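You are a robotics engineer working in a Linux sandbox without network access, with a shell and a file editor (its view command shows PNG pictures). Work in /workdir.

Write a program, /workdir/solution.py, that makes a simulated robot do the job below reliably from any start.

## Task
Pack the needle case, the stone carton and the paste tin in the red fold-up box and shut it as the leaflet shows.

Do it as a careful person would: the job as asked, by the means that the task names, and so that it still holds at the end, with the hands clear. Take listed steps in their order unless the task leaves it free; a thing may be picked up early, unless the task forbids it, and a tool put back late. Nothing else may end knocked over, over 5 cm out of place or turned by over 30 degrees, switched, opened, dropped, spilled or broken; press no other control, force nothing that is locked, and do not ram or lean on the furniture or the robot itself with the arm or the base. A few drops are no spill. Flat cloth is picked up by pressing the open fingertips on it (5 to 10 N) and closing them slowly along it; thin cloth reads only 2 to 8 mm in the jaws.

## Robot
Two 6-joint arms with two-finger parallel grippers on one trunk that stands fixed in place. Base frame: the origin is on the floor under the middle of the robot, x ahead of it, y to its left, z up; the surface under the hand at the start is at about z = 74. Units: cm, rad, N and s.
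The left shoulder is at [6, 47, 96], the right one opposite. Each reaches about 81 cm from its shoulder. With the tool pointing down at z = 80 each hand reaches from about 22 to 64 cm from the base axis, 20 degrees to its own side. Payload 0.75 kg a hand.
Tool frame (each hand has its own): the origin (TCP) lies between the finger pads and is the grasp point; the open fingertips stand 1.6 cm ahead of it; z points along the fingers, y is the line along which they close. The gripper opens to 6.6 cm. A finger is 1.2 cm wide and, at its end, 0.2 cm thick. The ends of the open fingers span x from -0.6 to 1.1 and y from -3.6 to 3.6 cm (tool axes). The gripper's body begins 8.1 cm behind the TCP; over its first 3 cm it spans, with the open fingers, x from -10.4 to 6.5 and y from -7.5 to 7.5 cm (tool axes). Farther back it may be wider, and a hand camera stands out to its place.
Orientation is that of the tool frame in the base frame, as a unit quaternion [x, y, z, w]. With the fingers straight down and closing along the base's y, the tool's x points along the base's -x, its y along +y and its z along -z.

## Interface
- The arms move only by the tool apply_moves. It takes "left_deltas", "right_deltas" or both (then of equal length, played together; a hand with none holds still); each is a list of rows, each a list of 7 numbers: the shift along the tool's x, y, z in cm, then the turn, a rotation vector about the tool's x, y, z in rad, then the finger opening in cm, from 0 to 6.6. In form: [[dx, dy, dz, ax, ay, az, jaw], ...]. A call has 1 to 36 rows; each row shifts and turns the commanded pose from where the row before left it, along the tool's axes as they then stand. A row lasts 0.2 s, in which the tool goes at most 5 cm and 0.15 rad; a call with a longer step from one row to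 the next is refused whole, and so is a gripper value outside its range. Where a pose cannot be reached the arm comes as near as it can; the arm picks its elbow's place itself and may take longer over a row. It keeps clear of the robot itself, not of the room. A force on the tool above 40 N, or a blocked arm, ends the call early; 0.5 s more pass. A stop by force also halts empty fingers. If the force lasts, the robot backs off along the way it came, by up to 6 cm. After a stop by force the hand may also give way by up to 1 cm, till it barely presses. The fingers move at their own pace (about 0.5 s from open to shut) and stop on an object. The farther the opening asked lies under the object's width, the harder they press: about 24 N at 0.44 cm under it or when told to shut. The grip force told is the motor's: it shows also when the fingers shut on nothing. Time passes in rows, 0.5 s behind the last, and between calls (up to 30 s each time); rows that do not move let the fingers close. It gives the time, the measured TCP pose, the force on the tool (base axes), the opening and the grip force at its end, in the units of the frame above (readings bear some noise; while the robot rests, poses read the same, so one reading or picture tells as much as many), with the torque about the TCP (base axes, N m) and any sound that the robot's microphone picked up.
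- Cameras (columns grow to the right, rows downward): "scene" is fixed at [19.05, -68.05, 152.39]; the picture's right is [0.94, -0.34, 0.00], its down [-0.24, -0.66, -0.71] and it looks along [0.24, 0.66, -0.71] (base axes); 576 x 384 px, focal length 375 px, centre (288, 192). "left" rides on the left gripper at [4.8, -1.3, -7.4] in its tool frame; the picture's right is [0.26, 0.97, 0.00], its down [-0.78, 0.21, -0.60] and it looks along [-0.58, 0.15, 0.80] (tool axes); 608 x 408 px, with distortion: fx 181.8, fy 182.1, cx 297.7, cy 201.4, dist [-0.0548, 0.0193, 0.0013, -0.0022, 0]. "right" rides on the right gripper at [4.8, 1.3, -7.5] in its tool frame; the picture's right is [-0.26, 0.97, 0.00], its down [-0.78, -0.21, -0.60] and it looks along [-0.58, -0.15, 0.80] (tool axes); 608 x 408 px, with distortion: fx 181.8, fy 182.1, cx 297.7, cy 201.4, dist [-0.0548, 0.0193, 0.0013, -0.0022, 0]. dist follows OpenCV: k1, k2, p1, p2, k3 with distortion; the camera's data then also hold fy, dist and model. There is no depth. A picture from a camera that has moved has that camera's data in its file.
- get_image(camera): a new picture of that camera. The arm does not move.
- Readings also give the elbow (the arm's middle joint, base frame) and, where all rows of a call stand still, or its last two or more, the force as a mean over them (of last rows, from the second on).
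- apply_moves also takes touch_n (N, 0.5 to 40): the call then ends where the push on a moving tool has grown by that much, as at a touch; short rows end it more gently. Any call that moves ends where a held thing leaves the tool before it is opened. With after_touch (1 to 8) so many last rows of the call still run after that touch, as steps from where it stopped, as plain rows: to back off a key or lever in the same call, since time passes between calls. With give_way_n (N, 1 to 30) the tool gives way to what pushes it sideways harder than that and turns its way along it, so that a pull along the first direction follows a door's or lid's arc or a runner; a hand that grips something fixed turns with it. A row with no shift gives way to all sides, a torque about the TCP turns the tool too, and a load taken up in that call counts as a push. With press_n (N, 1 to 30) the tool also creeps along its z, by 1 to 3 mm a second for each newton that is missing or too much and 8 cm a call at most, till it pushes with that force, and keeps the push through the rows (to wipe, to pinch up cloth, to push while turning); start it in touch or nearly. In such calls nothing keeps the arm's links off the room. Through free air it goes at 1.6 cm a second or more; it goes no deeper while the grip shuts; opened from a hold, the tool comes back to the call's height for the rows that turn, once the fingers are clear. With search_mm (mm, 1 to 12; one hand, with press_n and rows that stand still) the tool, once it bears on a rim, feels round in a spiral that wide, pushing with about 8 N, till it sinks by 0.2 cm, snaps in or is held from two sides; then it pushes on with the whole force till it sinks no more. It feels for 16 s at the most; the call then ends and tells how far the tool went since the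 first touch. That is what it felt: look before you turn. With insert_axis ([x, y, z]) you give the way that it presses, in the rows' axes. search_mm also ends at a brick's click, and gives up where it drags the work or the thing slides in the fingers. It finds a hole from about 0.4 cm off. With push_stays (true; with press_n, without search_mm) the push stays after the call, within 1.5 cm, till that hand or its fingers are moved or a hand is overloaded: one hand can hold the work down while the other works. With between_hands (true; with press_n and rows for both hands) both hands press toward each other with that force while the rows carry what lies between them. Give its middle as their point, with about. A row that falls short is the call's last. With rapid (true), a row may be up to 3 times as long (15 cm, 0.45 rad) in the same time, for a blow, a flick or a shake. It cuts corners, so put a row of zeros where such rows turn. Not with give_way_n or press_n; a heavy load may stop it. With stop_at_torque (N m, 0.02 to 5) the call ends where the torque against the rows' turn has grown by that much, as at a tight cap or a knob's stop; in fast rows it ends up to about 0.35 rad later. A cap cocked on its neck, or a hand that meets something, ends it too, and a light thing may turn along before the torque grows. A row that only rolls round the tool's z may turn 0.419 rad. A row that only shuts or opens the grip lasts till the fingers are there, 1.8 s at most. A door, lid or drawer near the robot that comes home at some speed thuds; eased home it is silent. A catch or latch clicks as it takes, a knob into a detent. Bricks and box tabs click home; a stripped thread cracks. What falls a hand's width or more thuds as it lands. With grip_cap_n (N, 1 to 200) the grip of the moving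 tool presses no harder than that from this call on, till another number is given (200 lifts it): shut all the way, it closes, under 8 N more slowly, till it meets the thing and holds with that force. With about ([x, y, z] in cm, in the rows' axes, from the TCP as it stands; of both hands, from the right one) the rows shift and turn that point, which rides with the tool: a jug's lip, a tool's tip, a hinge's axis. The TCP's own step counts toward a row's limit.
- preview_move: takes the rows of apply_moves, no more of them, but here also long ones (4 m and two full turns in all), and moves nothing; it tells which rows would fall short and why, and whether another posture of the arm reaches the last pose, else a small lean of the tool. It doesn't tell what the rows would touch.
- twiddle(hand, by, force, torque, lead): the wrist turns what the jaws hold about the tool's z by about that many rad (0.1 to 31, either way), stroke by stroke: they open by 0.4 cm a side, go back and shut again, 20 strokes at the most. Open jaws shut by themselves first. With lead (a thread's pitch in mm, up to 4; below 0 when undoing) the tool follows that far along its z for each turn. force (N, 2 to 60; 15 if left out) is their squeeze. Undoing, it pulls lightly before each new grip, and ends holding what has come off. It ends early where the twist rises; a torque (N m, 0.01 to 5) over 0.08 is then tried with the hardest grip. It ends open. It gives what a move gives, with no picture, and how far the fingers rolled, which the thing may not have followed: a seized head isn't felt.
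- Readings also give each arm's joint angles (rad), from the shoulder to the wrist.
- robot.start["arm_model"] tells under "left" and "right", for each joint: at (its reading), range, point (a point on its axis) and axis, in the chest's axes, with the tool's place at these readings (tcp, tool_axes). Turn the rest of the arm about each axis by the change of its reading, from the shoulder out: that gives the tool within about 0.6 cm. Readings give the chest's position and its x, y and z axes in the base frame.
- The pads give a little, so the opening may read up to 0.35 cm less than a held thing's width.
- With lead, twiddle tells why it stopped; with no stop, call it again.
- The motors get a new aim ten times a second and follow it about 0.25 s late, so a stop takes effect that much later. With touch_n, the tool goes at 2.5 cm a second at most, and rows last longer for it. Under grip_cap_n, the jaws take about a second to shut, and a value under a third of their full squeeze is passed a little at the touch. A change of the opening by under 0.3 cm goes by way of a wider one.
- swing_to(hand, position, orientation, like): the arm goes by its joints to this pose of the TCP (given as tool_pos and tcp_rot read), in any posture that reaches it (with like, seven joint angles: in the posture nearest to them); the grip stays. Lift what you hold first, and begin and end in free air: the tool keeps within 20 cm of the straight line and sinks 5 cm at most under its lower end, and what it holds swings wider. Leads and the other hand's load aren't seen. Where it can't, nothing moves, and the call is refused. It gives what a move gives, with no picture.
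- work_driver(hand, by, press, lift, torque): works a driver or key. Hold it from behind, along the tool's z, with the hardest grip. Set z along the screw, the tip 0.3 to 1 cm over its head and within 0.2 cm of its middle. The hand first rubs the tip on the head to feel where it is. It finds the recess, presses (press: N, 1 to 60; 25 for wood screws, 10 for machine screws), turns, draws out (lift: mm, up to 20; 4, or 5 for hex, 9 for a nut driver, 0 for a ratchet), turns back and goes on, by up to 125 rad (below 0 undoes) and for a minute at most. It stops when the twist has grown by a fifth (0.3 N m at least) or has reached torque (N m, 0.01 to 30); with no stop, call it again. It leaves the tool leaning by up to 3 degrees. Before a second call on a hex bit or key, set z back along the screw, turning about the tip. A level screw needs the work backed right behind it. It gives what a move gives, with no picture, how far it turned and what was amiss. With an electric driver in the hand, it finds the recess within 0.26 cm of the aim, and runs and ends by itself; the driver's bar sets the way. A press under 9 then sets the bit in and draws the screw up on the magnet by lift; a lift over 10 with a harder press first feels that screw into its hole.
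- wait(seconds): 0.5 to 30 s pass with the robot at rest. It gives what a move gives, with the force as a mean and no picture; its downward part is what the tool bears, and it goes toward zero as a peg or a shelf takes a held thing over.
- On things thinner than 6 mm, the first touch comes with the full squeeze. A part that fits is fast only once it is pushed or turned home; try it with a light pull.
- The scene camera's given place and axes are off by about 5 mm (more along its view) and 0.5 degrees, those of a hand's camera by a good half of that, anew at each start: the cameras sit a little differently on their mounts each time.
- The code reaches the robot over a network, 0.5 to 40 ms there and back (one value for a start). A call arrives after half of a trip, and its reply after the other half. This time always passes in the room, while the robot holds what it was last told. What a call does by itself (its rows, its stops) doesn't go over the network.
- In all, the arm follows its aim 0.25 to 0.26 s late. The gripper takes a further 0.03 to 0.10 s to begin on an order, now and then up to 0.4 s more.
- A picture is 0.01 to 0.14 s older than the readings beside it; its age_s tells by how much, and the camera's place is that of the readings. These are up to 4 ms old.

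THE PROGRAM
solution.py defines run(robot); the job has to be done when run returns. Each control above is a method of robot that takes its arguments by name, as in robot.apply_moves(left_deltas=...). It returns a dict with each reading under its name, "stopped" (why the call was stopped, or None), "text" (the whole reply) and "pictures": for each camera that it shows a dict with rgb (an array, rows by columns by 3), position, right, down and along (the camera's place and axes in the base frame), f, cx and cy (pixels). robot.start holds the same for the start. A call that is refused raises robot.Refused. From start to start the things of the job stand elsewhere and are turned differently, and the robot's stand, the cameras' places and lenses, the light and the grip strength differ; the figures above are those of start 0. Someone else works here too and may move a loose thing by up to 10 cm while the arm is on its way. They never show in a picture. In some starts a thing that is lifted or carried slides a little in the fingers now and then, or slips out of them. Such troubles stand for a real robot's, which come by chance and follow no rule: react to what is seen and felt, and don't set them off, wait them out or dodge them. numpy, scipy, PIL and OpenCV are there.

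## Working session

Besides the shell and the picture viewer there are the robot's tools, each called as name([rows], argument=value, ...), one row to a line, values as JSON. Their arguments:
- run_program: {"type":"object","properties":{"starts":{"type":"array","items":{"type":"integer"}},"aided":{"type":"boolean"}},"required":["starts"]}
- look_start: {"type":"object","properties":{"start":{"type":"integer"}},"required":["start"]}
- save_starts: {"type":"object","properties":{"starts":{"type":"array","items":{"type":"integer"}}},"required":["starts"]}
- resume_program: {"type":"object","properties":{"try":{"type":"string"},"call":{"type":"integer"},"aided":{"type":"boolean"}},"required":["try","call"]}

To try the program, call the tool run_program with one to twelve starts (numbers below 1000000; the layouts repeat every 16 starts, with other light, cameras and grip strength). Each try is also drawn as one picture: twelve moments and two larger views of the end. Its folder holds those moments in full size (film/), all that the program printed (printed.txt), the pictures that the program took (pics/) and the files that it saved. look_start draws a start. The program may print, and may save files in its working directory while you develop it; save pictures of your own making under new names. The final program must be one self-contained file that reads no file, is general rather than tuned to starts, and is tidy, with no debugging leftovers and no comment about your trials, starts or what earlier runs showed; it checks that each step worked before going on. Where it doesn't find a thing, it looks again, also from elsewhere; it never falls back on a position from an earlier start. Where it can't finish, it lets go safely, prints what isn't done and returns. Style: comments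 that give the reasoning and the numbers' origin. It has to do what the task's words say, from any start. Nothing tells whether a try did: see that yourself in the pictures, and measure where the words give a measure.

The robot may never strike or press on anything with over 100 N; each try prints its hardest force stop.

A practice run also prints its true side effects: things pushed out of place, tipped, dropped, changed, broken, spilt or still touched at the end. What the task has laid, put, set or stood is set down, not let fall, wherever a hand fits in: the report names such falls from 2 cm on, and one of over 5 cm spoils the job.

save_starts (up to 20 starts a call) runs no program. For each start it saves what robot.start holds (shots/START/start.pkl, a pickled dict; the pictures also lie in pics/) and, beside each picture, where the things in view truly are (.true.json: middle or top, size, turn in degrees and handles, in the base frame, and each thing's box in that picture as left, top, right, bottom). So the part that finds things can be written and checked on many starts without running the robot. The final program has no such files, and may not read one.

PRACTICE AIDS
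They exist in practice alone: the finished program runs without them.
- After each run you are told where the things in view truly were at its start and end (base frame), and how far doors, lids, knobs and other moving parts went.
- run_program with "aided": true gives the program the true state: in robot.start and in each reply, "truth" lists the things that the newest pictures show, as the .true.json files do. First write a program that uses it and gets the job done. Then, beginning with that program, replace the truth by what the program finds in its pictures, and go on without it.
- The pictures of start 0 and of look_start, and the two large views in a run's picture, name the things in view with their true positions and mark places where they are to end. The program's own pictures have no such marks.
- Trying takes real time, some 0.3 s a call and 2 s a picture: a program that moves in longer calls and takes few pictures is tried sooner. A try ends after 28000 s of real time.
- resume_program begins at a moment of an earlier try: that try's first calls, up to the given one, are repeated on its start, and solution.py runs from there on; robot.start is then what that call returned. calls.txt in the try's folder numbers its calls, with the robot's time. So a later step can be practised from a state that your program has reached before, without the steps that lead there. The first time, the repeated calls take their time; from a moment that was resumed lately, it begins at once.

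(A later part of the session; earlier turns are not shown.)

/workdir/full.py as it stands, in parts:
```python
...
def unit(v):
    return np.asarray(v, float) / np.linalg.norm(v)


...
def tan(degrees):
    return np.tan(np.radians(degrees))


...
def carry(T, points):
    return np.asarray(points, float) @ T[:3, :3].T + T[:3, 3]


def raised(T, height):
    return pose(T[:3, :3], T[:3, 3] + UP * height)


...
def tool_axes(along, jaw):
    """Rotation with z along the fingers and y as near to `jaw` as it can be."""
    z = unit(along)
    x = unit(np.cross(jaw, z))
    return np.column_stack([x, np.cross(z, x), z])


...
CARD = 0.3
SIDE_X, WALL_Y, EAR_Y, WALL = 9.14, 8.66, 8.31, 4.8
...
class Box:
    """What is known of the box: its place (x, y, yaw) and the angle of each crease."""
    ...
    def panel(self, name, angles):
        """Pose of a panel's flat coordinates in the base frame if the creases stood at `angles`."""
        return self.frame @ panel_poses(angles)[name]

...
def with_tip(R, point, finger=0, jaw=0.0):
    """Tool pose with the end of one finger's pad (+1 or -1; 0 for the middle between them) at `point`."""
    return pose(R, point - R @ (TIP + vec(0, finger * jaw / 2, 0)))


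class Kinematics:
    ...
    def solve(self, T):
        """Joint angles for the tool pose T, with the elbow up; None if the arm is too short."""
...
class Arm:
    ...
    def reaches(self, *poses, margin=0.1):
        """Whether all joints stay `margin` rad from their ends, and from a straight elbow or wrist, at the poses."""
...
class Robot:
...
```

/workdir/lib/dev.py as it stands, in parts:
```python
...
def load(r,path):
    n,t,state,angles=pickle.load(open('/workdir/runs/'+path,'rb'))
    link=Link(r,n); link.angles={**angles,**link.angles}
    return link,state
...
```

```bash
cd /workdir && cat src/8_job.py; cat probe.py
```

```text
# ---------------------------------------------------------------------------------------------------- the job

def look(robot, box, cameras, *guesses, scan=()):
    """Update the model from new pictures; each guess is {crease: angle} for a state that the box may be in."""
    pictures = [robot.picture(camera) for camera in cameras]
    if box.fit(pictures, guesses, scan):
        return
    if None not in cameras:
        pictures.append(robot.picture())
    believed = box.place
    box.search(pictures)
    if not box.fit(pictures, guesses, scan):
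        box.place = believed
        raise Stuck("the box does not look as it should")


def viewing_pose(arm, point, distance=26, tilt=22):
    """A pose from which the camera has `point` in the part of its picture that the fingers leave clear."""
    away = -LEFT * arm.side
    axes = [tool_axes(away * tan(angle) - UP, np.cross(UP, away)) for angle in range(tilt, 60, 4)]
    poses = [pose(R, point - R @ (arm.mount[:3, 3] + distance * vec(-0.17, 0, 1))) for R in axes]
    return next(filter(arm.reaches, poses), poses[0])


def leaflet_foot(picture, box):
    """The x at which the leaflet meets the table, told by its nearest red drawing, which shows up to 5 cm beyond."""
    red = (picture.from_above(picture.red) > 0.5) & ~footprint(flat_outlines(box.place), 2) & (MAP[..., 0] > 50)
    red = cv2.morphologyEx(red.astype(np.uint8), cv2.MORPH_OPEN, np.ones((2, 2), np.uint8)) > 0
    return MAP[red][:, 0].min(initial=90) - 5


class Job:
    """The fore arm is the one at the front wall's end of the box, the aft arm the one at the lid's end."""
    # Where the box's origin is put along y (toward the fore arm), so that both arms reach what a stage needs.
    SIDES_Y, EARS_Y, CURL_Y, ROLL_Y, WINGS_Y = 7, 1, 9, 3, 9

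    def __init__(self, link):
        self.robot = Robot(link)
        # The slots keep the things 1.8 cm from the wings and leave room for the opening fingers, in this order.
        self.items = [Item("needle case", (12.5, 3.4, 1.9), "blue", (-4.3, 0.2, 90)),
                      Item("stone carton", (8.5, 3.0, 2.0), "yellow", (2.5, 3.3, 0)),
                      Item("paste tin", (5.4, 5.4, 2.0), "green", (2.4, -2.4, 90))]

    def stages(self):
        return [("find the box and the things", self.survey), ("make room", self.make_room),
                ("fold up the sides", self.sides), ("fold in the ears", self.ears),
                ("crease the front wall", self.crease_front), ("lock the front wall", self.lock_front),
                ("fold the lid's wings", self.wings), ("pack the things", self.pack),
                ("raise the back wall and fold the flap", self.back_and_flap), ("shut the lid", self.lid)]

    def until(self, done, action, *args):
        """Do something, up to four times, till the pictures bear it out."""
        for _ in range(4):
            try:
                action(*args)
            except Stuck as trouble:
                print("Trying again:", trouble)
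                self.let_go()
                self.look_afresh()
            if done():
                return
            dev.say("NOT DONE", action.__name__, args)  # dev
        raise Stuck("four attempts did not do it")

    def let_go(self):
        """Take all force off, open the jaws a little, draw back and park."""
        robot = self.robot
        for arm in robot.arms:
            T = arm.goal
            robot.move(arm, (T, arm.jaw, NO_PUSH), (T, min(OPEN, arm.width + 1.5)), T, T, backed(T, 2))
            rise(robot, arm, 14)
        robot.travel({arm: arm.parked() for arm in robot.arms})

    def look_afresh(self):
        """After a mishap any crease that has been worked on may stand elsewhere."""
        self.inspect({self.fore: -8, self.aft: 14}, distance=36,
                     scan=[name for name, angle in self.box.angles.items() if abs(angle) > 3])

    def inspect(self, ys, *guesses, scan=(), distance=26):
        """Look at the box, each camera of {arm: y} at that place on its middle line."""
        for arm in ys:
            arm.jaw = OPEN
        self.robot.travel({arm: viewing_pose(arm, self.box.at(0, y, 2), distance) for arm, y in ys.items()})
        look(self.robot, self.box, list(ys), *guesses, scan=scan)

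    def work_place(self, y, edge=None, far=False):
        """Where the box should lie for a stage; with `edge`, for lifting its far or near edge, that far out.

        A finger beside the near edge needs the table under it (x = 25.7 or more is safe) and the gripper has to
        clear the platform; beside the far edge it needs 1.8 cm before the leaflet.
        """
        x = min(38.3, self.foot - 14.7) if edge is None else min(26.5 + edge, self.foot - (1.8 if far else 0.7) - edge)
        return vec(x, y * self.fore.side, self.box.place[2] + wrapped(self.yaw - self.box.place[2]))

    def bring(self, place):
        """Slide the box to a place, unless it is there."""
        box, hands = self.box, {self.fore: 0, self.aft: 19}
        for slack in (1, 1, 1.3, 2):
            # Only across the table is the room scarce.
            if (np.abs(place - box.place) < slack * vec(0.5 if self.foot < 58 else 0.9, 1.5, 3)).all():
                return
            drag(self.robot, box, place - box.place, hands)
            look(self.robot, box, hands)
        raise Stuck("the box does not slide to where it is wanted")

    def survey(self):
        robot = self.robot
        self.box = box = calibrate(robot)
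        # The box is turned the shorter way round till it lies along the table; `near` is the sign of its near side.
        self.near = 1 if cos(box.place[2]) < 0 else -1
        self.yaw = 180 if self.near > 0 else 0
        self.fore, self.aft = robot.arms[::self.near]
        pictures = [robot.picture(camera) for camera in (None, *robot.arms)]
        self.foot = self.fore.leaflet_x = self.aft.leaflet_x = leaflet_foot(pictures[0], box)
        dev.say("   foot", self.foot)  # dev
        for item in self.items:
            find_item(robot, item, pictures)

    def needed_room(self):
        """Map of what the blank will slide over, and of the lane in which a hand scoops up the front wall."""
        stops = [self.box.place, self.work_place(self.SIDES_Y, SIDE_X + SIDE), self.work_place(self.EARS_Y),
                 self.work_place(self.CURL_Y)]
        outlines = [outline for place in [stops[0]] + between(stops, 8) for outline in flat_outlines(place)]
        return footprint(outlines + [carry(lying(*stops[-1]), [(-3, 0, 0), (3, 0, 0), (3, -28, 0), (-3, -28, 0)])], 2)

    def others(self, item):
        return [other for other in self.items if other is not item]

    def set_aside(self, item):
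        """Carry a thing to the nearest free place at an end of the table."""
        taken = self.needed_room() | footprint([other.outline_at(other.place) for other in self.others(item)], 2.5)
        places = [vec(x, y * np.sign(item.place[1]), yaw)
                  for x in range(30, 52, 2) for y in range(33, 48, 2) for yaw in (0, 90)]
        for place in sorted(places, key=lambda place: item.apart(place, item.place)):
            x, y = np.abs(item.outline_at(place)).T
            if (x.min() > 27 and y.max() < 50 and not (footprint([item.outline_at(place)], 1) & taken).any()
                    and plan_grasp(self.robot, self.box, item, self.others(item), place)):
                return move_item(self.robot, self.box, item, self.others(item), place)
        raise Stuck(f"there is no free place for the {item.name}")

    def make_room(self):
        for item in self.items:
            def clear():
                return not (footprint([item.outline_at(item.place)]) & self.needed_room()).any()

            if not clear():
                self.until(clear, self.set_aside, item)

    def fold_pair(self, kind, far_arm, y, middle, crease, width, final, force):
        """Fold up the two sides or the two wings. Each hand keeps to its own half of the box.

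        Each panel is first pinned while the rest of the box is tipped up about its crease, which leaves it standing
        10 to 15 degrees off the table; from there a pad can sweep it over.
        """
        robot, box, near = self.robot, self.box, self.near
        hands = {near: robot.other(far_arm), -near: far_arm}

        def tip(s, name):
            self.bring(self.work_place(y, crease + width, far=s == near))
            C = box.crease(name, middle, inward=True)
            hold_down(robot, hands[s], box.at(s * (crease + 2.3), middle), 20, 5 * C[:3, 0], 30)
            heave(robot, hands[-s], C, 2 * crease + width, 47)
            robot.lift([hands[s]], 9)
            other = kind + SIGN[-s]
            look(robot, box, robot.arms, {name: 14, other: box.angles[other]}, {name: 0})

        def fold(s, name):
            self.bring(self.work_place(y, crease + width, far=s != near))
            stagger = 2 * box.way(0, 1)[1] * hands[s].side      # each hand a little toward its own shoulder
            C = box.crease(name, middle + stagger)
            hold_down(robot, hands[-s], box.at(-4.5 * s, middle - stagger), 20, 4 * C[:3, 0])
            sweep(robot, hands[s], C, width, box.angles[name], final, force)
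            robot.lift([hands[-s]], 9)
            look(robot, box, robot.arms, {name: 88}, {name: 55}, {name: box.angles[name]})

        for action, order, least in ((tip, (near, -near), 7), (fold, (-near, near), 78)):
            for s in order:
                name = kind + SIGN[s]
                self.until(lambda: box.angles[name] > least, action, s, name)

    def sides(self):
        self.fold_pair("side", self.fore, self.SIDES_Y, 0, SIDE_X, SIDE, 158, 8)

    def wings(self):
        self.fold_pair("wing", self.aft, self.WINGS_Y, 22, WING_X, WING, 150, 5)

    def ears(self):
        robot, box = self.robot, self.box

        def fold(end, arm, holder, y, least):
            self.bring(self.work_place(self.EARS_Y))
            pair = [end + sign for sign in "+-"]
            # Folding a side presses its ears on the table and leaves them bent outward, by up to 45 degrees.
            self.inspect({arm: 1.1 * y}, scan=pair)
            hold_down(robot, holder, box.at(0, -0.9 * y), 15)
            for name in pair:
                # The front ears get caught in the front wall. Those at the back have to stand square by
                # themselves, or the lid's wings would come down on them; so they are folded much further.
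                if box.angles[name] <= least and end == "front ear":
                    twist_ear(robot, arm, box, name, 142, 6)
                elif box.angles[name] <= least:
                    twist_ear(robot, arm, box, name, 115, 1)
                    squeeze_ear(robot, arm, box, name)
            robot.lift([holder], 10)
            self.inspect({arm: y, holder: -0.5 * y}, scan=pair)

        for end, *how, least in (("front ear", self.fore, self.aft, -9, 68), ("back ear", self.aft, self.fore, 9, 78)):
            self.until(lambda: min(box.angles[end + sign] for sign in "+-") > least, fold, end, *how, least)

    def crease_front(self):
        robot, box, fore, aft, angles = self.robot, self.box, self.fore, self.aft, self.box.angles

        def lift_edge():
            # The strip is short and stiff, so it takes more force than the whole box did.
            hold_down(robot, aft, box.at(0, 3), 27, 7 * box.way(0, -1), 34)
            self.inspect({fore: -15}, distance=20)
            heave(robot, fore, box.crease("top"), INNER + TOP_Y - INNER_Y, 72, (12, 16, 16), (0, 8, 16))
            robot.lift([aft], 10)
            self.inspect({fore: -15}, {"top": 10, "inner": 8}, {"top": 0, "inner": 0}, distance=20)

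        def curl():
            self.bring(self.work_place(self.CURL_Y))
            hold_down(robot, aft, box.at(0, 3), tilt=34)
            self.inspect({fore: -15}, distance=22)
            before = {name: angles[name] for name in ("front", "top", "inner")}
            curl_front(robot, fore, aft, box)
            self.inspect({fore: -13, aft: 3}, {name: angles[name] for name in before}, before)

        self.until(lambda: angles["top"] + angles["inner"] > 10, lift_edge)
        self.until(lambda: angles["front"] > 15 and angles["top"] + angles["inner"] > 45, curl)

    def lock_front(self):
        robot, box, fore, aft, angles = self.robot, self.box, self.fore, self.aft, self.box.angles

        def roll():
            self.bring(self.work_place(self.ROLL_Y))
            hold_down(robot, aft, box.at(2 * self.near, 3), 20, 4 * box.way(0, -1), 34)
            for name in ("side+", "side-"):
                if angles[name] < 84:
                    nudge_side(robot, fore, box, name)
            rise(robot, fore, 14)
            self.inspect({fore: -13})
            roll_front(robot, fore, aft, box, self.near)
            # Unless its tabs hold it, the wall springs back by 30 degrees or so.
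            locked = {"front": 90, "top": 85, "inner": 95, "front ear+": 90, "front ear-": 90, "side+": 88, "side-": 88}
            self.inspect({fore: -9, aft: 3}, locked, {"front": 58, "top": 45, "inner": 65})

        self.until(lambda: angles["front"] > 80 and angles["top"] + angles["inner"] > 160, roll)

    def pack(self):
        robot, box = self.robot, self.box

        def slot(item):
            x, y, yaw = item.slot
            return vec(*box.at(x * self.near, y)[:2], box.place[2] + yaw)

        def put(item):
            if not plan_grasp(robot, box, item, self.others(item), slot(item)):
                self.set_aside(item)
            move_item(robot, box, item, self.others(item), slot(item))

        self.until(lambda: True, self.bring, self.work_place(self.ROLL_Y))
        for item in self.items:
            self.until(lambda: item.apart(item.place, slot(item)) < 1.0, put, item)

    def back_and_flap(self):
        robot, box, fore, aft, angles = self.robot, self.box, self.fore, self.aft, self.box.angles

        def look_at_lid(*guesses):
            aft.jaw = OPEN
            robot.travel({aft: viewing_pose(aft, box.at(0, 25, 8), 30, 30)})
            look(robot, box, [aft, None], *guesses)

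        def hold():
            if fore.goal[2, 3] > TABLE_Z + 7:
                self.inspect({fore: -8, aft: 22}, distance=34 if angles["back"] > 5 else 26)
                grip_front(robot, fore, box)

        def back():
            hold()
            raise_back(robot, aft, box, self.near)
            look_at_lid(*({"back": a, "lid": 0} for a in range(4, 45, 8)))

        def flap():
            hold()
            fold_flap(robot, aft, box)
            look_at_lid(*({"back": a, "lid": 3, "flap": b} for a in (20, 28, 36) for b in (65, 20)))

        self.until(lambda: angles["back"] + angles["lid"] > 17, back)
        self.until(lambda: angles["flap"] > 50, flap)
        robot.move(fore, (fore.goal, 3.2, NO_PUSH), fore.goal, fore.goal, raised(fore.goal, 8))

    def lid(self):
        robot, box, angles = self.robot, self.box, self.box.angles

        def shut():
            shut_lid(robot, self.fore, self.aft, box)
            robot.wait(5)       # a lid that does not hold has opened by then
            states = [(90, 90, 90), (85, 82, 70), (75, 65, 65), (55, 50, 65), (50, 25, 65)]
            self.inspect({self.fore: -8, self.aft: 8}, *(dict(zip(("back", "lid", "flap"), s)) for s in states),
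                         distance=34)

        self.until(lambda: angles["back"] > 82 and angles["back"] + angles["lid"] > 175, shut)


def run(robot):
    job = Job(robot)
    stages = job.stages()
    for number, (_, stage) in enumerate(stages):
        try:
            stage()
        except (Stuck, robot.Refused) as trouble:
            print(f"Stopped: {trouble}. Not done: " + "; ".join(text for text, _ in stages[number:]) + ".")
            break
    else:
        print("The three things are packed and the box is shut.")
    try:
        job.let_go()
    except (Stuck, robot.Refused) as trouble:
        print("The hands could not be parked:", trouble)
"""Development probes: truth against estimates, snapshots, checkpoints."""
import pickle, time, traceback, numpy as np, cv2
np.set_printoptions(precision=2,suppress=True,linewidth=200)
SHORT={'right side':'side+','left side':'side-','right back ear':'back ear+','left back ear':'back ear-','right front ear':'front ear+','left front ear':'front ear-','back wall':'back','front wall':'front','wall top':'top','inner wall':'inner','lid':'lid','lid flap':'flap','right lid wing':'wing+','left lid wing':'wing-'}
AB=lambda n:n.replace('front ear','fe').replace('back ear','be').replace('side','s').replace('wing','w')
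LINK=None; JOB=None; SNAP=False; SNAPS=[]; FITS=[]
class Link:
    def __init__(s,r,n=0):
        s.r=r; s.start=r.start; s.Refused=r.Refused; s.n=n; s.angles={}; s.box=None; s.things={}; s.t=r.start.get('t',0); s.last=r.start; s.age={}; s.take(r.start); s.log=[]
    def take(s,rep):
        for t in rep.get('truth',[]) or []:
            n=t['name']
            if n=='red fold-up box': s.box=t
            elif n[16:] in SHORT: s.angles[SHORT[n[16:]]]=t['now']; s.age[SHORT[n[16:]]]=s.t
            else: s.things[n]=t
    def __getattr__(s,name):
        if name.startswith('__') or name=='r': raise AttributeError(name)
        f=getattr(s.r,name)
        def call(**kw):
            s.n+=1
            rep=f(**kw); s.t=rep.get('t',s.t)
            if name=='get_image': s.take(rep)
            else:
                s.last=rep
                extra=[l[:130] for l in rep['text'].split('\n') if not l.startswith(('left_','right_','t:','chest','left joints','right joints','stops so far'))]
                if extra: print('   [%d t=%.0f]'%(s.n,s.t),extra)
                s.log.append((s.n,s.t,name,{a.name:(a.goal.copy(),a.actual.copy(),a.width,a.push.copy(),rep.get(a.name+'_wrist_force'),rep[a.name+'_joint angles'],a.heading.copy(),a.motor_joints(a.goal)) for a in JOB.robot.arms}))
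            return rep
        return call
def say(*a): print(*a)
shown={}
def truth():
    out=' '.join('%s=%.0f'%(AB(k),v) for k,v in LINK.angles.items() if abs(v-shown.get(k,0))>=2 and LINK.age.get(k)==LINK.t)
    shown.update({k:v for k,v in LINK.angles.items() if abs(v-shown.get(k,0))>=2})
    return out
def fitted(box,pictures,frames,place,angles,pro,contra,args=None):
    if LINK is None: return
    import full
    s='  LOOK #%d t=%.0f votes %.0f/%.0f at %s'%(LINK.n,LINK.t,pro,contra,np.round(place,1))
    if LINK.box:
        s+=' err %.1f %.1f %.0f | '%(*(place[:2]-LINK.box['centre'][:2]),full.wrapped(place[2]-LINK.box['yaw']))
        est={**box.angles,**angles}; out=[]
        for k,v in LINK.angles.items():
            if abs(v-est[k])>4 or abs(v-shown.get(k,0))>=3:
                out.append('%s %.0f(%.0f%s)'%(AB(k),est[k],v,'' if LINK.age.get(k)==LINK.t else '?')); shown[k]=v
        s+=' '.join(out)
    else: s+=' '+' '.join('%s %.0f'%(AB(k),v) for k,v in angles.items())
    print(s)
    ims=[overlay(p,f,'#%d'%LINK.n) for p,f in zip(pictures,frames)]
    cv2.imwrite('fit_%03d.jpg'%LINK.n,np.hstack([cv2.resize(i,(608,408)) for i in ims]))
    pickle.dump(dict(place=box.place,angles=dict(box.angles),cams=[p.place for p in pictures],data=[{**p.data,'rgb':cv2.imencode('.png',p.data['rgb'])[1]} for p in pictures],args=args,n=LINK.n,true=(LINK.box,dict(LINK.angles))),open('fit_%03d.pkl'%LINK.n,'wb'))
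def overlay(p,frames,label):
    import full
    im=np.clip(p.rgb[:,:,::-1],0,255).astype(np.uint8).copy()
    idx,uv,n,alone,sh=full.visible_rim(p,frames)
    if len(idx):
        off,clear=full.find_edges(p,uv,n,alone,3)
        for q,a,o,c in zip(uv,alone,off,clear):
            col=((0,255,0) if a else (255,255,0)) if c>0 and abs(o)<1.2 else (255,0,255)
            cv2.circle(im,tuple(int(v) for v in np.round(q*8)),8,col,-1,cv2.LINE_AA,3)
    if p.size[0]>600: im=im[::-1,::-1].copy()
    cv2.putText(im,label,(5,20),0,.6,(0,255,0),2)
    return im
def item(it,misfit):
    if LINK is None: return
    import full
    t=LINK.things.get(it.name); s='  ITEM #%d %s %s %.2f%s'%(LINK.n,it.name[:6],np.round(it.place,1),misfit,'' if it.size==it.flat_size else ' ON SIDE')
    if t: s+=' err %.1f %.1f %.0f z %.1f tilt %s'%(*(it.place[:2]-t['centre'][:2]),0 if it.round else full.wrapped(it.place[2]-t['yaw'],180),t['centre'][2]-74,t['tilt'])
    print(s)
def snap(label,arm,force=False):
    if not (SNAP or force): return ''
    c=arm.name if arm else 'scene'
    im=LINK.get_image(camera=c)['pictures'][c]['rgb'][:,:,::-1].copy()
    if arm: im=im[::-1,::-1].copy()
    cv2.putText(im,'#%d %s'%(LINK.n,label),(5,20),0,.6,(0,255,0),2); SNAPS.append(im); cv2.imwrite('snap_%03d.jpg'%LINK.n,im)
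    print('     snap',label,'#%d'%LINK.n,truth())
def tip(s,label,snap=False):
    a=s.arm; F=LINK.last.get(a.name+'_mean force',LINK.last[a.name+'_wrist_force'])
    print('    .',label,s.tip(),'w',a.width,'F',np.round(s.C[:3,:3].T@F),'tilt',s.tilt)
    if snap: globals()['snap'](label,a if snap is True else snap)
def sheet(ims,cols,out='/workdir/v/a.png',sc=1):
    H=max(i.shape[0] for i in ims);W=max(i.shape[1] for i in ims)
    ims=[np.pad(i,((0,H-i.shape[0]),(0,W-i.shape[1]),(0,0))) for i in ims]
    while len(ims)%cols: ims.append(np.zeros_like(ims[0]))
    im=np.vstack([np.hstack(ims[i:i+cols]) for i in range(0,len(ims),cols)])
    cv2.imwrite(out,im if sc==1 else cv2.resize(im,None,fx=sc,fy=sc,interpolation=cv2.INTER_AREA))
def runner(ck=None,last=99,snaps=(),body=None):
    """Run the stages from a checkpoint on, up to stage `last`; snapshots in the stages `snaps`."""
    def run(r):
        global LINK,JOB,SNAP
        import full,sys,os
        out=sys.stdout; sys.stdout=open('log.txt','w',buffering=1); t0=time.time()
        first=0; SNAPS.clear(); shown.clear()
        if ck:
            n,first,JOB,angles=pickle.load(open('/workdir/runs/'+ck,'rb')); LINK=Link(r,n); LINK.angles=angles; JOB.robot.link=LINK
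        else: LINK=Link(r); JOB=full.Job(LINK)
        result='ok'
        try:
            if body: SNAP=True; body(JOB)
            else:
              for k,(text,stage) in enumerate(JOB.stages()):
                if not first<=k<=last: continue
                SNAP=k in snaps
                print('STAGE',k,text,'#%d t=%.0f real %.0f'%(LINK.n,LINK.t,time.time()-t0))
                stage(); save(k+1)
              if last>20: JOB.let_go()
        except Exception: result=traceback.format_exc()[-700:]; print(result)
        print('END #%d t=%.0f real %.0f'%(LINK.n,LINK.t,time.time()-t0))
        pickle.dump(LINK.log,open('log.pkl','wb')); sys.stdout=out; print(result)
    return run
def save(k,name=None):
    JOB.robot.link=None; pickle.dump((LINK.n,k,JOB,LINK.angles),open('ck_%s.pkl'%(name or k),'wb')); JOB.robot.link=LINK
    print('CHECKPOINT',name or k,'call',LINK.n)
```

```bash
cd /workdir && cat src/6_items.py; cp clean.py solution.py
```

```text
# ---------------------------------------------------------------------------------------------------- the things

def tint(picture, colour):
    """How far each pixel is from the table's colour toward that colour: 0 on the table, 1 on solid print."""
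    table = np.median(picture.rgb[picture.light > 0.99], axis=0).astype(np.float32)
    r, g, b = cv2.split(np.log(picture.rgb / table + 0.06))
    # Each test is a ratio of two channels, scaled by what the print gives. The last terms shut out the dark robot.
    if colour == "blue":
        return np.minimum((b - r) / 0.75, (b - g) / 0.4) * (b > -1.1)
    if colour == "green":
        return np.minimum((g - r) / 0.55, (g - b) / 0.2) * (g > -1.3)
    return np.minimum((g - b) / 0.65, (r - b) / 0.8) * (r > -1.0) * (r - g < 0.5)


class Item:
    """A thing to pack. Its own frame has x along its length and the origin under its middle."""
    DIRECTIONS = np.array([(cos(a), sin(a)) for a in range(0, 360, 10)])

    def __init__(self, name, size, colour, slot):
        self.name, self.colour, self.slot = name, colour, vec(*slot)
        self.size = self.flat_size = size
        self.round = size[0] == size[1]
        self.place = None

    def outline(self, size):
        if self.round:
            return self.DIRECTIONS * size[0] / 2
        return np.array([(1, 1), (-1, 1), (-1, -1), (1, -1)]) * size[:2] / 2

    def outline_at(self, place):
        return self.outline(self.size) @ about(UP, place[2])[:2, :2].T + place[:2]

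    def pixels(self, picture, floor):
        """The patch of its colour that lies on the table within the arms' reach, or None."""
        strength = tint(picture, self.colour)
        # The rim round the white label is thin and blurs to a faint tint. So faint pixels make up the patches,
        # and the one with the most solid colour is taken.
        faint = (strength > 0.22).astype(np.uint8)
        pixels = np.argwhere(faint)[:, ::-1]
        x, y, _ = picture.on_level(pixels, TABLE_Z + floor + 1).T
        pixels = pixels[(x > 15) & (x < 78) & (abs(y) < 68)]
        rows, columns = pixels[:, 1], pixels[:, 0]
        patch = cv2.connectedComponents(cv2.dilate(faint, np.ones((3, 3), np.uint8)))[1][rows, columns]
        solid = np.bincount(patch, strength[rows, columns] > 0.55, minlength=1)
        return pixels[patch == solid.argmax()] if solid.max() >= 8 else None

    def measure(self, picture, floor=0.0):
        """Its place, its size as it lies and the misfit in cm, if it is `floor` above the table; None if unseen.

        Outline and patch are compared by how far they extend in each direction, so the label does not matter.
        """
        pixels = self.pixels(picture, floor)
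        if pixels is None:
            return None
        extent = pixels @ self.DIRECTIONS.T
        whole = picture.inside(pixels[extent.argmax(axis=0)])      # directions that the frame does not cut
        extent = extent.max(axis=0)
        middle = picture.on_level(pixels, TABLE_Z + floor + 1).mean(axis=0)
        scale = carry(inverse(picture.place), middle)[2] / picture.focal[0]

        def misses(x, size):
            corners = np.vstack([np.insert(self.outline(size), 2, floor + z, axis=1) for z in (0, size[2])])
            beyond = (picture.project(carry(lying(*x), corners)) @ self.DIRECTIONS.T).max(axis=0) - extent
            return scale * np.where(whole, beyond, np.minimum(beyond, 0))

        # A box that was dropped may have come to lie on its narrow side, but that is the less likely reading.
        length, width, height = self.flat_size
        fits = []
        for size, doubt in [(self.flat_size, 0)] + [((length, height, width), 0.08)] * (not self.round):
            for yaw in (0,) if self.round else (0, 60, 120):
                fit = least_squares(misses, vec(*middle[:2], yaw), args=(size,), x_scale=(1, 1, 10),
                                    loss="soft_l1", f_scale=0.15)
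                fits.append((fit.x, size, np.sqrt(np.mean(fit.fun ** 2)) + doubt + 0.3 * np.mean(~whole)))
        return min(fits, key=lambda fit: fit[2])

    def see(self, pictures):
        """Take its place from the picture that it fits best; gives the misfit, infinite if none shows it."""
        fits = [fit for fit in map(self.measure, pictures) if fit]
        if not fits:
            return np.inf
        self.place, self.size, misfit = min(fits, key=lambda fit: fit[2])
        dev.item(self, misfit)  # dev
        return misfit

    def apart(self, a, b):
        """How far its ends move from the place a to the place b."""
        swing = 0 if self.round else abs(wrapped(a[2] - b[2], 180))
        return np.linalg.norm(a[:2] - b[:2]) + self.size[0] / 2 * sin(swing)

    @property
    def opening(self):
        return min(OPEN, self.size[1] + 1.8)

    def grasp(self, tilt, lean=0):
        """Tool pose in its frame: jaws across it, the fingertips' lowest corner 0.5 cm above the table."""
        R = about(AHEAD, lean) @ tool_axes(vec(sin(tilt), 0, -cos(tilt)), LEFT)
        return with_tip(R, UP * (0.5 + TIP_HALF * abs(sin(tilt)) + self.opening / 2 * abs(sin(lean))))


def find_item(robot, item, pictures=()):
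    """Find it in the given pictures, else look again from one pair of places after another."""
    best = (item.see(pictures), item.place, item.size)
    for x, y in ((34, 38), (46, 44), (28, 48), (46, 22), (28, 22)):
        if best[0] < 0.8:
            break
        robot.travel({arm: pose(arm.parked()[:3, :3], (x, y * arm.side, 100)) for arm in robot.arms})
        misfit = item.see([robot.picture(camera) for camera in (*robot.arms, None)])
        best = min(best, (misfit, item.place, item.size), key=lambda entry: entry[0])
    if best[0] == np.inf:
        raise Stuck(f"no camera shows the {item.name}")
    _, item.place, item.size = best


OVER_THINGS, OVER_WALLS = 2.6, 6.0      # heights at which a thing is carried: the others are 2 high, the walls 5.1


def carrying_way(item, box, start, end, grasp):
    """Tool poses that carry it from one place to another, low except near the box's walls."""
    steps = int(max(np.linalg.norm(end[:2] - start[:2]) / 1.5, abs(end[2] - start[2]) / 10)) + 1
    places = [start] + between([start, end], steps)
    corners = [np.abs((item.outline_at(p) - box.at(0, 10)[:2]) @ box.frame[:2, :2]) for p in places]
    near = [box.angles["side+"] > 30 and (c.min(axis=0) < (13, 23)).all() for c in corners]
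    return [raised(lying(*p) @ grasp, OVER_WALLS if any(near[max(k - 1, 0):k + 2]) else OVER_THINGS)
            for k, p in enumerate(places)]


def plan_grasp(robot, box, item, others, target):
    """The most upright grasp with which one arm gets it to `target`: arm, start, end, tilt and lean; or None."""
    choices = []
    for arm in robot.arms:
        for swing in range(0, 360, 30 if item.round else 180):
            start = item.place + vec(0, 0, swing)
            fingers = carry(lying(*start), [(0, s * (item.opening / 2 + 0.5), 0) for s in (1, -1)])[:, :2]
            room = min(-cv2.pointPolygonTest(other.outline_at(other.place).astype(np.float32), tuple(finger), True)
                       for other in others for finger in fingers)
            cost = (20 * max(0, 1.5 - room) + 2 * gap(arm.goal, lying(*start) @ item.grasp(0))[1]
                    + np.linalg.norm(start[:2] - arm.kin.shoulder[:2]))
            for half_turns in (0, 1, -1):
                roll = wrapped(target[2] - start[2], 180) + 180 * half_turns
                # Tilted by more than 12 degrees the wrong way, the bracket behind the gripper would meet the walls.
                choices += [(cost + 0.02 * abs(roll) + 0.5 * abs(tilt) + 1.5 * abs(lean),
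                             arm, start, vec(*target[:2], start[2] + roll), tilt, lean)
                            for tilt in (0, 10, -10, 19, 28) for lean in (0, 7, -7, 14, -14)]
    for _, arm, start, end, tilt, lean in sorted(choices, key=lambda choice: choice[0]):
        T = lying(*start) @ item.grasp(tilt, lean)
        if (arm.reaches(T, raised(T, 10), lying(*end) @ item.grasp(tilt, lean)) and arm.has_room(T)
                and arm.reaches(*carrying_way(item, box, start, end, item.grasp(tilt, lean)))):
            return arm, start, end, tilt, lean
    return None


def rise(robot, arm, height):
    if arm.goal[2, 3] < TABLE_Z + height:
        robot.move(arm, raised(arm.goal, TABLE_Z + height - arm.goal[2, 3]), speed=12)


def move_item(robot, box, item, others, target):
    """Pick it up, set it down at `target` (x, y, yaw) and see where it has come to lie."""
    # It may be moved while the hand is on its way, so the hand goes down only once it is seen to have stayed.
    height, arm = 10, None
    for _ in range(8):
        if arm and height == 10:
            rise(robot, arm, 12)
        plan = plan_grasp(robot, box, item, others, target)
        if not plan:
            raise Stuck(f"no hand reaches the {item.name}")
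        arm, start, end, tilt, lean = plan
        arm.jaw, goals = OPEN, {arm: raised(lying(*start) @ item.grasp(tilt, lean), height)}
        robot.travel({**goals, robot.other(arm): robot.other(arm).parked()})
        misfit = item.see([robot.picture(arm)])
        if misfit == np.inf:
            rise(robot, arm, 12)
            find_item(robot, item)
        shift = item.apart(item.place, start) + misfit
        if height < 10 and shift < 1.2:
            break
        height = 3.5 if shift < 3 else 10
    else:
        raise Stuck(f"the {item.name} does not show clearly enough to be grasped")
    start = vec(*item.place[:2], start[2] + (0 if item.round else wrapped(item.place[2] - start[2], 180)))
    T = lying(*start) @ item.grasp(tilt, lean)
    robot.move(arm, (raised(T, 2), item.opening), T, (T, 0.0), T, T, speed=6)

    def check_hold():
        # The pads give by up to 0.35 cm.
        if not -0.7 < arm.width - item.size[1] < 0.5:
            raise Stuck(f"the {item.name} is not in the jaws")

    check_hold()
    # Between the pads it rights itself to the hand's lean, so the lean is taken out on the way.
    grasp = raised(item.grasp(tilt), arm.actual[2, 3] - (lying(*start) @ item.grasp(tilt))[2, 3])
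    way, upright = (carrying_way(item, box, start, end, g) for g in (item.grasp(tilt, lean), grasp))
    way = [blend(A, B, k / (len(way) - 1)) for k, (A, B) in enumerate(zip(way, upright))]
    robot.move(arm, raised(T, 0.8), *way, speed=10, go_on=False)
    check_hold()
    # It may have slid in the fingers.
    height = way[-1][2, 3] - (lying(*end) @ grasp)[2, 3]
    sag = arm.actual[2, 3] - way[-1][2, 3]
    held = item.measure(robot.picture(arm), height + sag)
    dev.say("   held", held, end, sag)  # dev
    if held and held[2] < 0.4 and item.apart(held[0], end) < 3:
        yaw = end[2] + (0 if item.round else wrapped(held[0][2] - end[2], 180))
        grasp = inverse(raised(lying(*held[0][:2], yaw), height + sag)) @ arm.actual
    T = raised(lying(*end) @ grasp, CARD * (height > OVER_THINGS + 1))
    robot.move(arm, raised(T, height - CARD), raised(T, 0.2), speed=6, go_on=False)
    robot.lower_to(arm, T, 0.2)
    T = arm.goal
    robot.move(arm, (T, min(OPEN, item.size[1] + 0.9)), T, T, raised(T, 3), raised(T, 6), (raised(T, 9), OPEN))
    if item.see([robot.picture(arm)]) > 1:
        find_item(robot, item)
```

run_program(starts=[21,25])

```text
start 21: the program ran to its end; ended at 1088 s after 541 calls; force stops 3, the hardest at 40 N; side effects: none; picture: runs/059_start21/film.png
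truly, at the start (base frame, cm): needle case middle [39.3, 44.4, 74.9], turned 49.0 degrees; red fold-up box inside top [39.6, -0.2, 74.3], turned 165.0 degrees; stone carton middle [56.5, -36.6, 75.0], turned -174.0 degrees; paste tin middle [29.0, 23.5, 75.0], turned -41.0 degrees; red fold-up box middle [39.7, 0.0, 74.1], turned 165.0 degrees; red fold-up box back wall middle [36.9, -10.7, 74.1], turned to -0.0 degrees (shut 90.0, open 0.0); red fold-up box right back ear middle [25.7, -7.8, 74.1], turned to 0.0 degrees (shut 90.0, open 0.0); red fold-up box right side middle [28.5, 2.9, 74.1], turned to 0.0 degrees (shut 90.0, open 0.0); red fold-up box lid middle [34.2, -21.0, 74.1], turned to 0.0 degrees (shut 90.0, open 0.0); red fold-up box left back ear middle [48.1, -13.6, 74.1], turned to 0.0 degrees (shut 90.0, open 0.0); red fold-up box right lid wing middle [23.9, -18.6, 74.1], turned to 0.0 degrees (shut 90.0, open 0.0); red fold-up box left side middle [50.8, -2.9, 74.1], turned to 0.0 degrees (shut 90.0, open 0.0); red fold-up box front wall middle [42.4, 10.7, 74.1], turned to -0.0 degrees (shut 90.0, open 0.0); red fold-up box left lid wing middle [44.4, -23.9, 74.1], turned to 0.0 degrees (shut 90.0, open 0.0); red fold-up box right front ear middle [31.3, 13.8, 74.1], turned to -0.0 degrees (shut 90.0, open 0.0); red fold-up box wall top middle [43.1, 13.3, 74.1], turned to -0.0 degrees (shut 90.0, open 0.0)
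truly, at the end (base frame, cm): red fold-up box middle [38.5, 4.2, 74.1], turned 180.0 degrees; red fold-up box wall top middle [38.6, 12.5, 79.0], turned to 84.5 degrees (shut 90.0, open 0.0); red fold-up box front wall middle [38.6, 12.9, 76.6], turned to 89.4 degrees (shut 90.0, open 0.0); red fold-up box inner wall middle [38.6, 12.1, 76.7], turned to 94.6 degrees (shut 90.0, open 0.0); red fold-up box lid flap middle [38.5, 11.7, 76.4], turned to 85.3 degrees (shut 90.0, open 0.0); red fold-up box lid middle [38.5, 3.5, 78.7], turned to 94.4 degrees (shut 90.0, open 0.0); red fold-up box back wall middle [38.5, -4.6, 76.6], turned to 87.5 degrees (shut 90.0, open 0.0); red fold-up box right side middle [29.3, 4.2, 76.6], turned to 89.6 degrees (shut 90.0, open 0.0); red fold-up box right lid wing middle [29.8, 3.8, 76.8], turned to 91.1 degrees (shut 90.0, open 0.0); red fold-up box left side middle [47.7, 4.1, 76.6], turned to 89.6 degrees (shut 90.0, open 0.0)
truly, parts that move: red fold-up box back wall turns from 90 (shut) to 0 (open) degrees: -0 at the start, -0.1 to 90.7 on the way, 87.5 at the end; red fold-up box right back ear turns from 90 (shut) to 0 (open) degrees: 0 at the start, -74.4 to 157.2 on the way, 89.5 at the end; red fold-up box right side turns from 90 (shut) to 0 (open) degrees: 0 at the start, 0 to 159.6 on the way, 89.6 at the end; red fold-up box lid turns from 90 (shut) to 0 (open) degrees: 0 at the start, -1.3 to 94.4 on the way, 94.4 at the end; red fold-up box left back ear turns from 90 (shut) to 0 (open) degrees: 0 at the start, -28 to 160.1 on the way, 89.5 at the end; red fold-up box right lid wing turns from 90 (shut) to 0 (open) degrees: 0 at the start, -0.1 to 156 on the way, 91.1 at the end; red fold-up box left side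 turns from 90 (shut) to 0 (open) degrees: 0 at the start, -0.1 to 146.8 on the way, 89.6 at the end; red fold-up box front wall turns from 90 (shut) to 0 (open) degrees: -0 at the start, -0.1 to 90.6 on the way, 89.4 at the end
The three things are packed and the box is shut.

start 25: the program ran to its end; ended at 392 s after 192 calls; force stops 0; side effects: none; picture: runs/059_start25/film.png
truly, at the start (base frame, cm): needle case middle [55.4, 38.8, 74.9], turned 116.0 degrees; red fold-up box inside top [44.0, 9.5, 74.3], turned -180.0 degrees; stone carton middle [51.8, -41.3, 75.0], turned 166.0 degrees; paste tin middle [37.2, 41.7, 75.0], turned -68.0 degrees; red fold-up box middle [44.0, 9.6, 74.1], turned -180.0 degrees; red fold-up box inner wall middle [44.0, 26.1, 74.1], turned to 0.0 degrees (shut 90.0, open 0.0); red fold-up box wall top middle [44.0, 23.5, 74.1], turned to -0.0 degrees (shut 90.0, open 0.0); red fold-up box front wall middle [44.0, 20.7, 74.1], turned to -0.0 degrees (shut 90.0, open 0.0); red fold-up box left front ear middle [55.5, 20.9, 74.1], turned to -0.0 degrees (shut 90.0, open 0.0); red fold-up box right back ear middle [32.5, -1.4, 74.1], turned to 0.0 degrees (shut 90.0, open 0.0); red fold-up box right lid wing middle [33.5, -12.3, 74.1], turned to 0.0 degrees (shut 90.0, open 0.0); red fold-up box right front ear middle [32.4, 20.9, 74.1], turned to -0.0 degrees (shut 90.0, open 0.0); red fold-up box right side middle [32.4, 9.6, 74.1], turned to 0.0 degrees (shut 90.0, open 0.0); red fold-up box lid middle [44.0, -12.0, 74.1], turned to 0.0 degrees (shut 90.0, open 0.0); red fold-up box back wall middle [44.0, -1.4, 74.1], turned to -0.0 degrees (shut 90.0, open 0.0); red fold-up box left side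 middle [55.6, 9.7, 74.1], turned to 0.0 degrees (shut 90.0, open 0.0)
truly, at the end (base frame, cm): needle case middle [55.4, 38.8, 74.9], turned 116.0 degrees; red fold-up box inside top [38.7, 0.7, 74.3], turned 180.0 degrees; stone carton middle [51.8, -41.3, 75.0], turned 166.0 degrees; paste tin middle [37.2, 41.7, 75.0], turned -68.0 degrees; red fold-up box middle [38.7, 0.9, 74.1], turned 180.0 degrees; red fold-up box lid flap middle [38.4, -30.9, 74.2], turned to 0.3 degrees (shut 90.0, open 0.0); red fold-up box right lid wing middle [28.0, -21.0, 74.2], turned to 1.2 degrees (shut 90.0, open 0.0); red fold-up box lid middle [38.5, -20.8, 74.2], turned to -0.8 degrees (shut 90.0, open 0.0); red fold-up box inner wall middle [38.8, 17.4, 74.2], turned to -0.0 degrees (shut 90.0, open 0.0); red fold-up box left lid wing middle [49.1, -21.2, 74.2], turned to 1.3 degrees (shut 90.0, open 0.0); red fold-up box wall top middle [38.8, 14.7, 74.2], turned to -0.0 degrees (shut 90.0, open 0.0); red fold-up box right front ear middle [28.1, 11.7, 76.6], turned to -34.6 degrees (shut 90.0, open 0.0); red fold-up box front wall middle [38.8, 11.9, 74.2], turned to 0.2 degrees (shut 90.0, open 0.0); red fold-up box right back ear middle [28.0, -9.6, 76.6], turned to -34.7 degrees (shut 90.0, open 0.0); red fold-up box left front ear middle [48.9, 11.9, 76.5], turned to -18.0 degrees (shut 90.0, open 0.0); red fold-up box back wall middle [38.6, -10.2, 74.2], turned to 0.6 degrees (shut 90.0, open 0.0)
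truly, parts that move: red fold-up box inner wall turns from 90 (shut) to 0 (open) degrees: 0 at the start, 0 to 0 on the way, -0 at the end; red fold-up box wall top turns from 90 (shut) to 0 (open) degrees: -0 at the start, -0 to -0 on the way, -0 at the end; red fold-up box front wall turns from 90 (shut) to 0 (open) degrees: -0 at the start, -0 to 2.1 on the way, 0.2 at the end; red fold-up box left front ear turns from 90 (shut) to 0 (open) degrees: -0 at the start, -38.8 to 0.2 on the way, -18 at the end; red fold-up box right back ear turns from 90 (shut) to 0 (open) degrees: 0 at the start, -67.4 to 0.3 on the way, -34.7 at the end; red fold-up box right lid wing turns from 90 (shut) to 0 (open) degrees: 0 at the start, 0 to 5.4 on the way, 1.2 at the end; red fold-up box right front ear turns from 90 (shut) to 0 (open) degrees: -0 at the start, -67.4 to 0.2 on the way, -34.6 at the end; red fold-up box right side turns from 90 (shut) to 0 (open) degrees: 0 at the start, 0 to 157.5 on the way, 92.4 at the end
Trying again: a hand met something on its way
Trying again: the left hand does not reach the front ear
Trying again: the left hand does not reach the front ear
Trying again: the left hand does not reach the front ear
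Trying again: the left hand does not reach the front ear
Stopped: four attempts did not do it. Not done: fold in the ears; crease the front wall; lock the front wall; fold the lid's wings; pack the things; raise the back wall and fold the flap; shut the lid.
```

```bash
cd /workdir && ls runs/059_start25 runs/059_start25/pics | head -80; sed -n 150,195p runs/059_start25/calls.txt | cut -c1-250
```

```text
runs/059_start25:
calls.txt
film
film.png
pics
printed.txt
solution.py

runs/059_start25/pics:
000_left.json
000_left.png
000_right.json
000_right.png
000_scene.json
000_scene.png
003_scene.json
003_scene.png
005_left.json
005_left.png
008_left.json
008_left.png
011_left.json
011_left.png
013_left.json
013_left.png
016_left.json
016_left.png
019_left.json
019_left.png
023_right.json
023_right.png
025_right.json
025_right.png
028_right.json
028_right.png
030_right.json
030_right.png
033_right.json
033_right.png
036_right.json
036_right.png
038_scene.json
038_scene.png
039_scene.json
039_scene.png
040_left.json
040_left.png
041_right.json
041_right.png
051_left.json
051_left.png
052_right.json
052_right.png
063_left.json
063_left.png
064_right.json
064_right.png
082_left.json
082_left.png
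084_right.json
084_right.png
101_left.json
101_left.png
102_right.json
102_right.png
111_left.json
111_left.png
112_right.json
112_right.png
127_left.json
127_left.png
128_right.json
128_right.png
141_left.json
141_left.png
142_right.json
142_right.png
154_left.json
154_left.png
155_right.json
150 302.8 s apply_moves
151 305.6 s apply_moves
152 307.1 s apply_moves
153 310.2 s apply_moves
154 313.0 s apply_moves
155 313.0 s get_image
156 313.0 s get_image
157 317.8 s apply_moves
158 317.9 s get_image
159 321.2 s apply_moves
160 324.2 s apply_moves
161 325.9 s apply_moves
162 328.5 s apply_moves
163 330.0 s apply_moves
164 333.0 s apply_moves
165 336.0 s apply_moves
166 336.0 s get_image
167 336.0 s get_image
168 341.0 s apply_moves
169 341.0 s get_image
170 344.4 s apply_moves
171 347.3 s apply_moves
172 349.1 s apply_moves
173 351.6 s apply_moves
174 353.2 s apply_moves
175 356.2 s apply_moves
176 358.9 s apply_moves
177 358.9 s get_image
178 359.0 s get_image
179 364.0 s apply_moves
180 364.0 s get_image
181 367.4 s apply_moves
182 370.3 s apply_moves
183 372.1 s apply_moves
184 374.6 s apply_moves
185 376.2 s apply_moves
186 379.2 s apply_moves
187 382.1 s apply_moves
188 382.1 s get_image
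189 382.2 s get_image
190 387.6 s apply_moves
191 389.3 s apply_moves
192 392.1 s apply_moves
```

View /workdir/runs/059_start21/film.png

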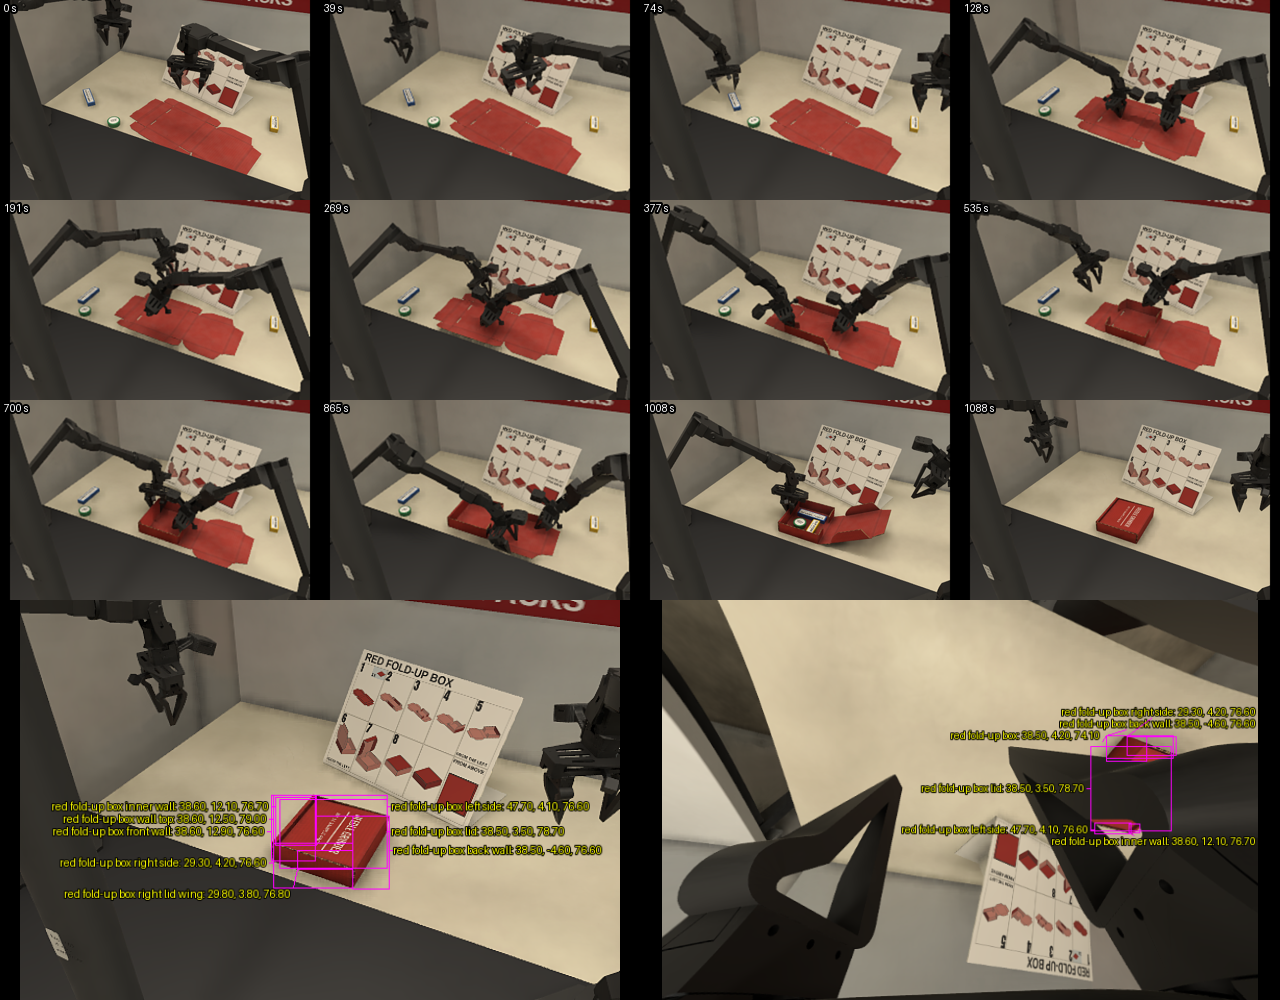

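```bash
cd /workdir && cat > t4.py <<'E'
import sys, pickle, numpy as np
import full as F
from full import *
st=pickle.load(open('shots/9/start.pkl','rb'))
class L: start=st
def choices(arm,box,name,first,final):
    s, end, side = (1 if name.endswith("+") else -1), (-1 if name.startswith("front") else 1), "side" + name[-1]
    def at(angle, tilt, sense):
        T = box.panel(name, {side: 90, name: angle})
        edge, inward = carry(T, (13.8 * s, end * (EAR_Y + 3.3), CARD / 2)), T[:3, 2]
        home = unit((arm.kin.shoulder - edge) * [1, 1, 0])
        home -= inward * max(home @ inward, -np.interp(angle, [40, 80], [0, 0.7]))
        R = tool_axes(-s * T[:3, 0] - home * tan(tilt), sense * inward)
        return with_tip(R, edge + R[:, 2] * 1.5)
    out=[]
    for sense in (1,-1):
        for tilt in (0,8,14,20,26):
            P=[raised(at(first,tilt,sense),5)]+[at(a,tilt,sense) for a in np.linspace(first,final,16)]
            if arm.reaches(*P): out.append((sense,tilt))
        q=[arm.kin.solve(at(a,8,sense)) for a in (first,final)]
        print('   sense',sense,[None if x is None else np.round(np.degrees(x)) for x in q])
    return out
r=Robot(L)
box=Box((38.7,0.9,180))
for name,first,arm,final in (('front ear+',-35,0,142),('front ear+',-45,0,142),('front ear-',-18,0,142),('back ear+',-35,1,115),('back ear-',-18,1,115)):
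    print(name,first,choices(r.arms[arm],box,name,first,final))
E
python3 t4.py; ls shots | head -30; grep -n "stop\|force" runs/059_start2[15]/calls.txt | head
```

```text
   sense 1 [array([ 59.,  25., 111.,  -1.,  35.,   4.]), array([  58.,   34.,   96.,   -1.,   43., -173.])]
   sense -1 [array([  59.,   25.,  113.,   -1.,   34., -176.]), array([58., 34., 94., -1., 44.,  7.])]
front ear+ -35 [(1, 20), (1, 26)]
   sense 1 [array([ 60.,  26., 111.,  -3.,  36.,  18.]), array([  58.,   34.,   96.,   -1.,   43., -173.])]
   sense -1 [array([  60.,   25.,  113.,   -4.,   35., -162.]), array([58., 34., 94., -1., 44.,  7.])]
front ear+ -45 [(1, 20), (1, 26)]
   sense 1 [array([ 38.,  51.,  62.,   3.,  66., 108.]), array([ 46.,  54.,  56.,   1.,  68., -83.])]
   sense -1 [array([ 38.,  51.,  61.,   3.,  67., -71.]), array([45., 53., 57.,  1., 68., 96.])]
front ear- -18 [(-1, 0), (-1, 8), (-1, 14), (-1, 20), (-1, 26)]
   sense 1 [array([  60.,   27.,  109.,   -1.,   36., -174.]), array([58., 37., 89., -5., 49., 36.])]
   sense -1 [array([ 60.,  27., 107.,  -1.,  37.,   6.]), array([  59.,   36.,   91.,   -5.,   48., -143.])]
back ear+ -35 [(-1, 0), (-1, 8), (-1, 14), (-1, 20), (-1, 26)]
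   sense 1 [array([ 40.,  54.,  56.,   3.,  69., -69.]), array([47., 53., 57., -2., 67., 72.])]
   sense -1 [array([ 39.,  53.,  57.,   3.,  69., 110.]), array([  48.,   52.,   59.,   -2.,   66., -107.])]
back ear- -18 [(1, 0), (1, 8), (1, 14), (1, 20), (1, 26)]
0
1
10
11
12
13
14
15
2
3
4
5
6
7
8
9
```

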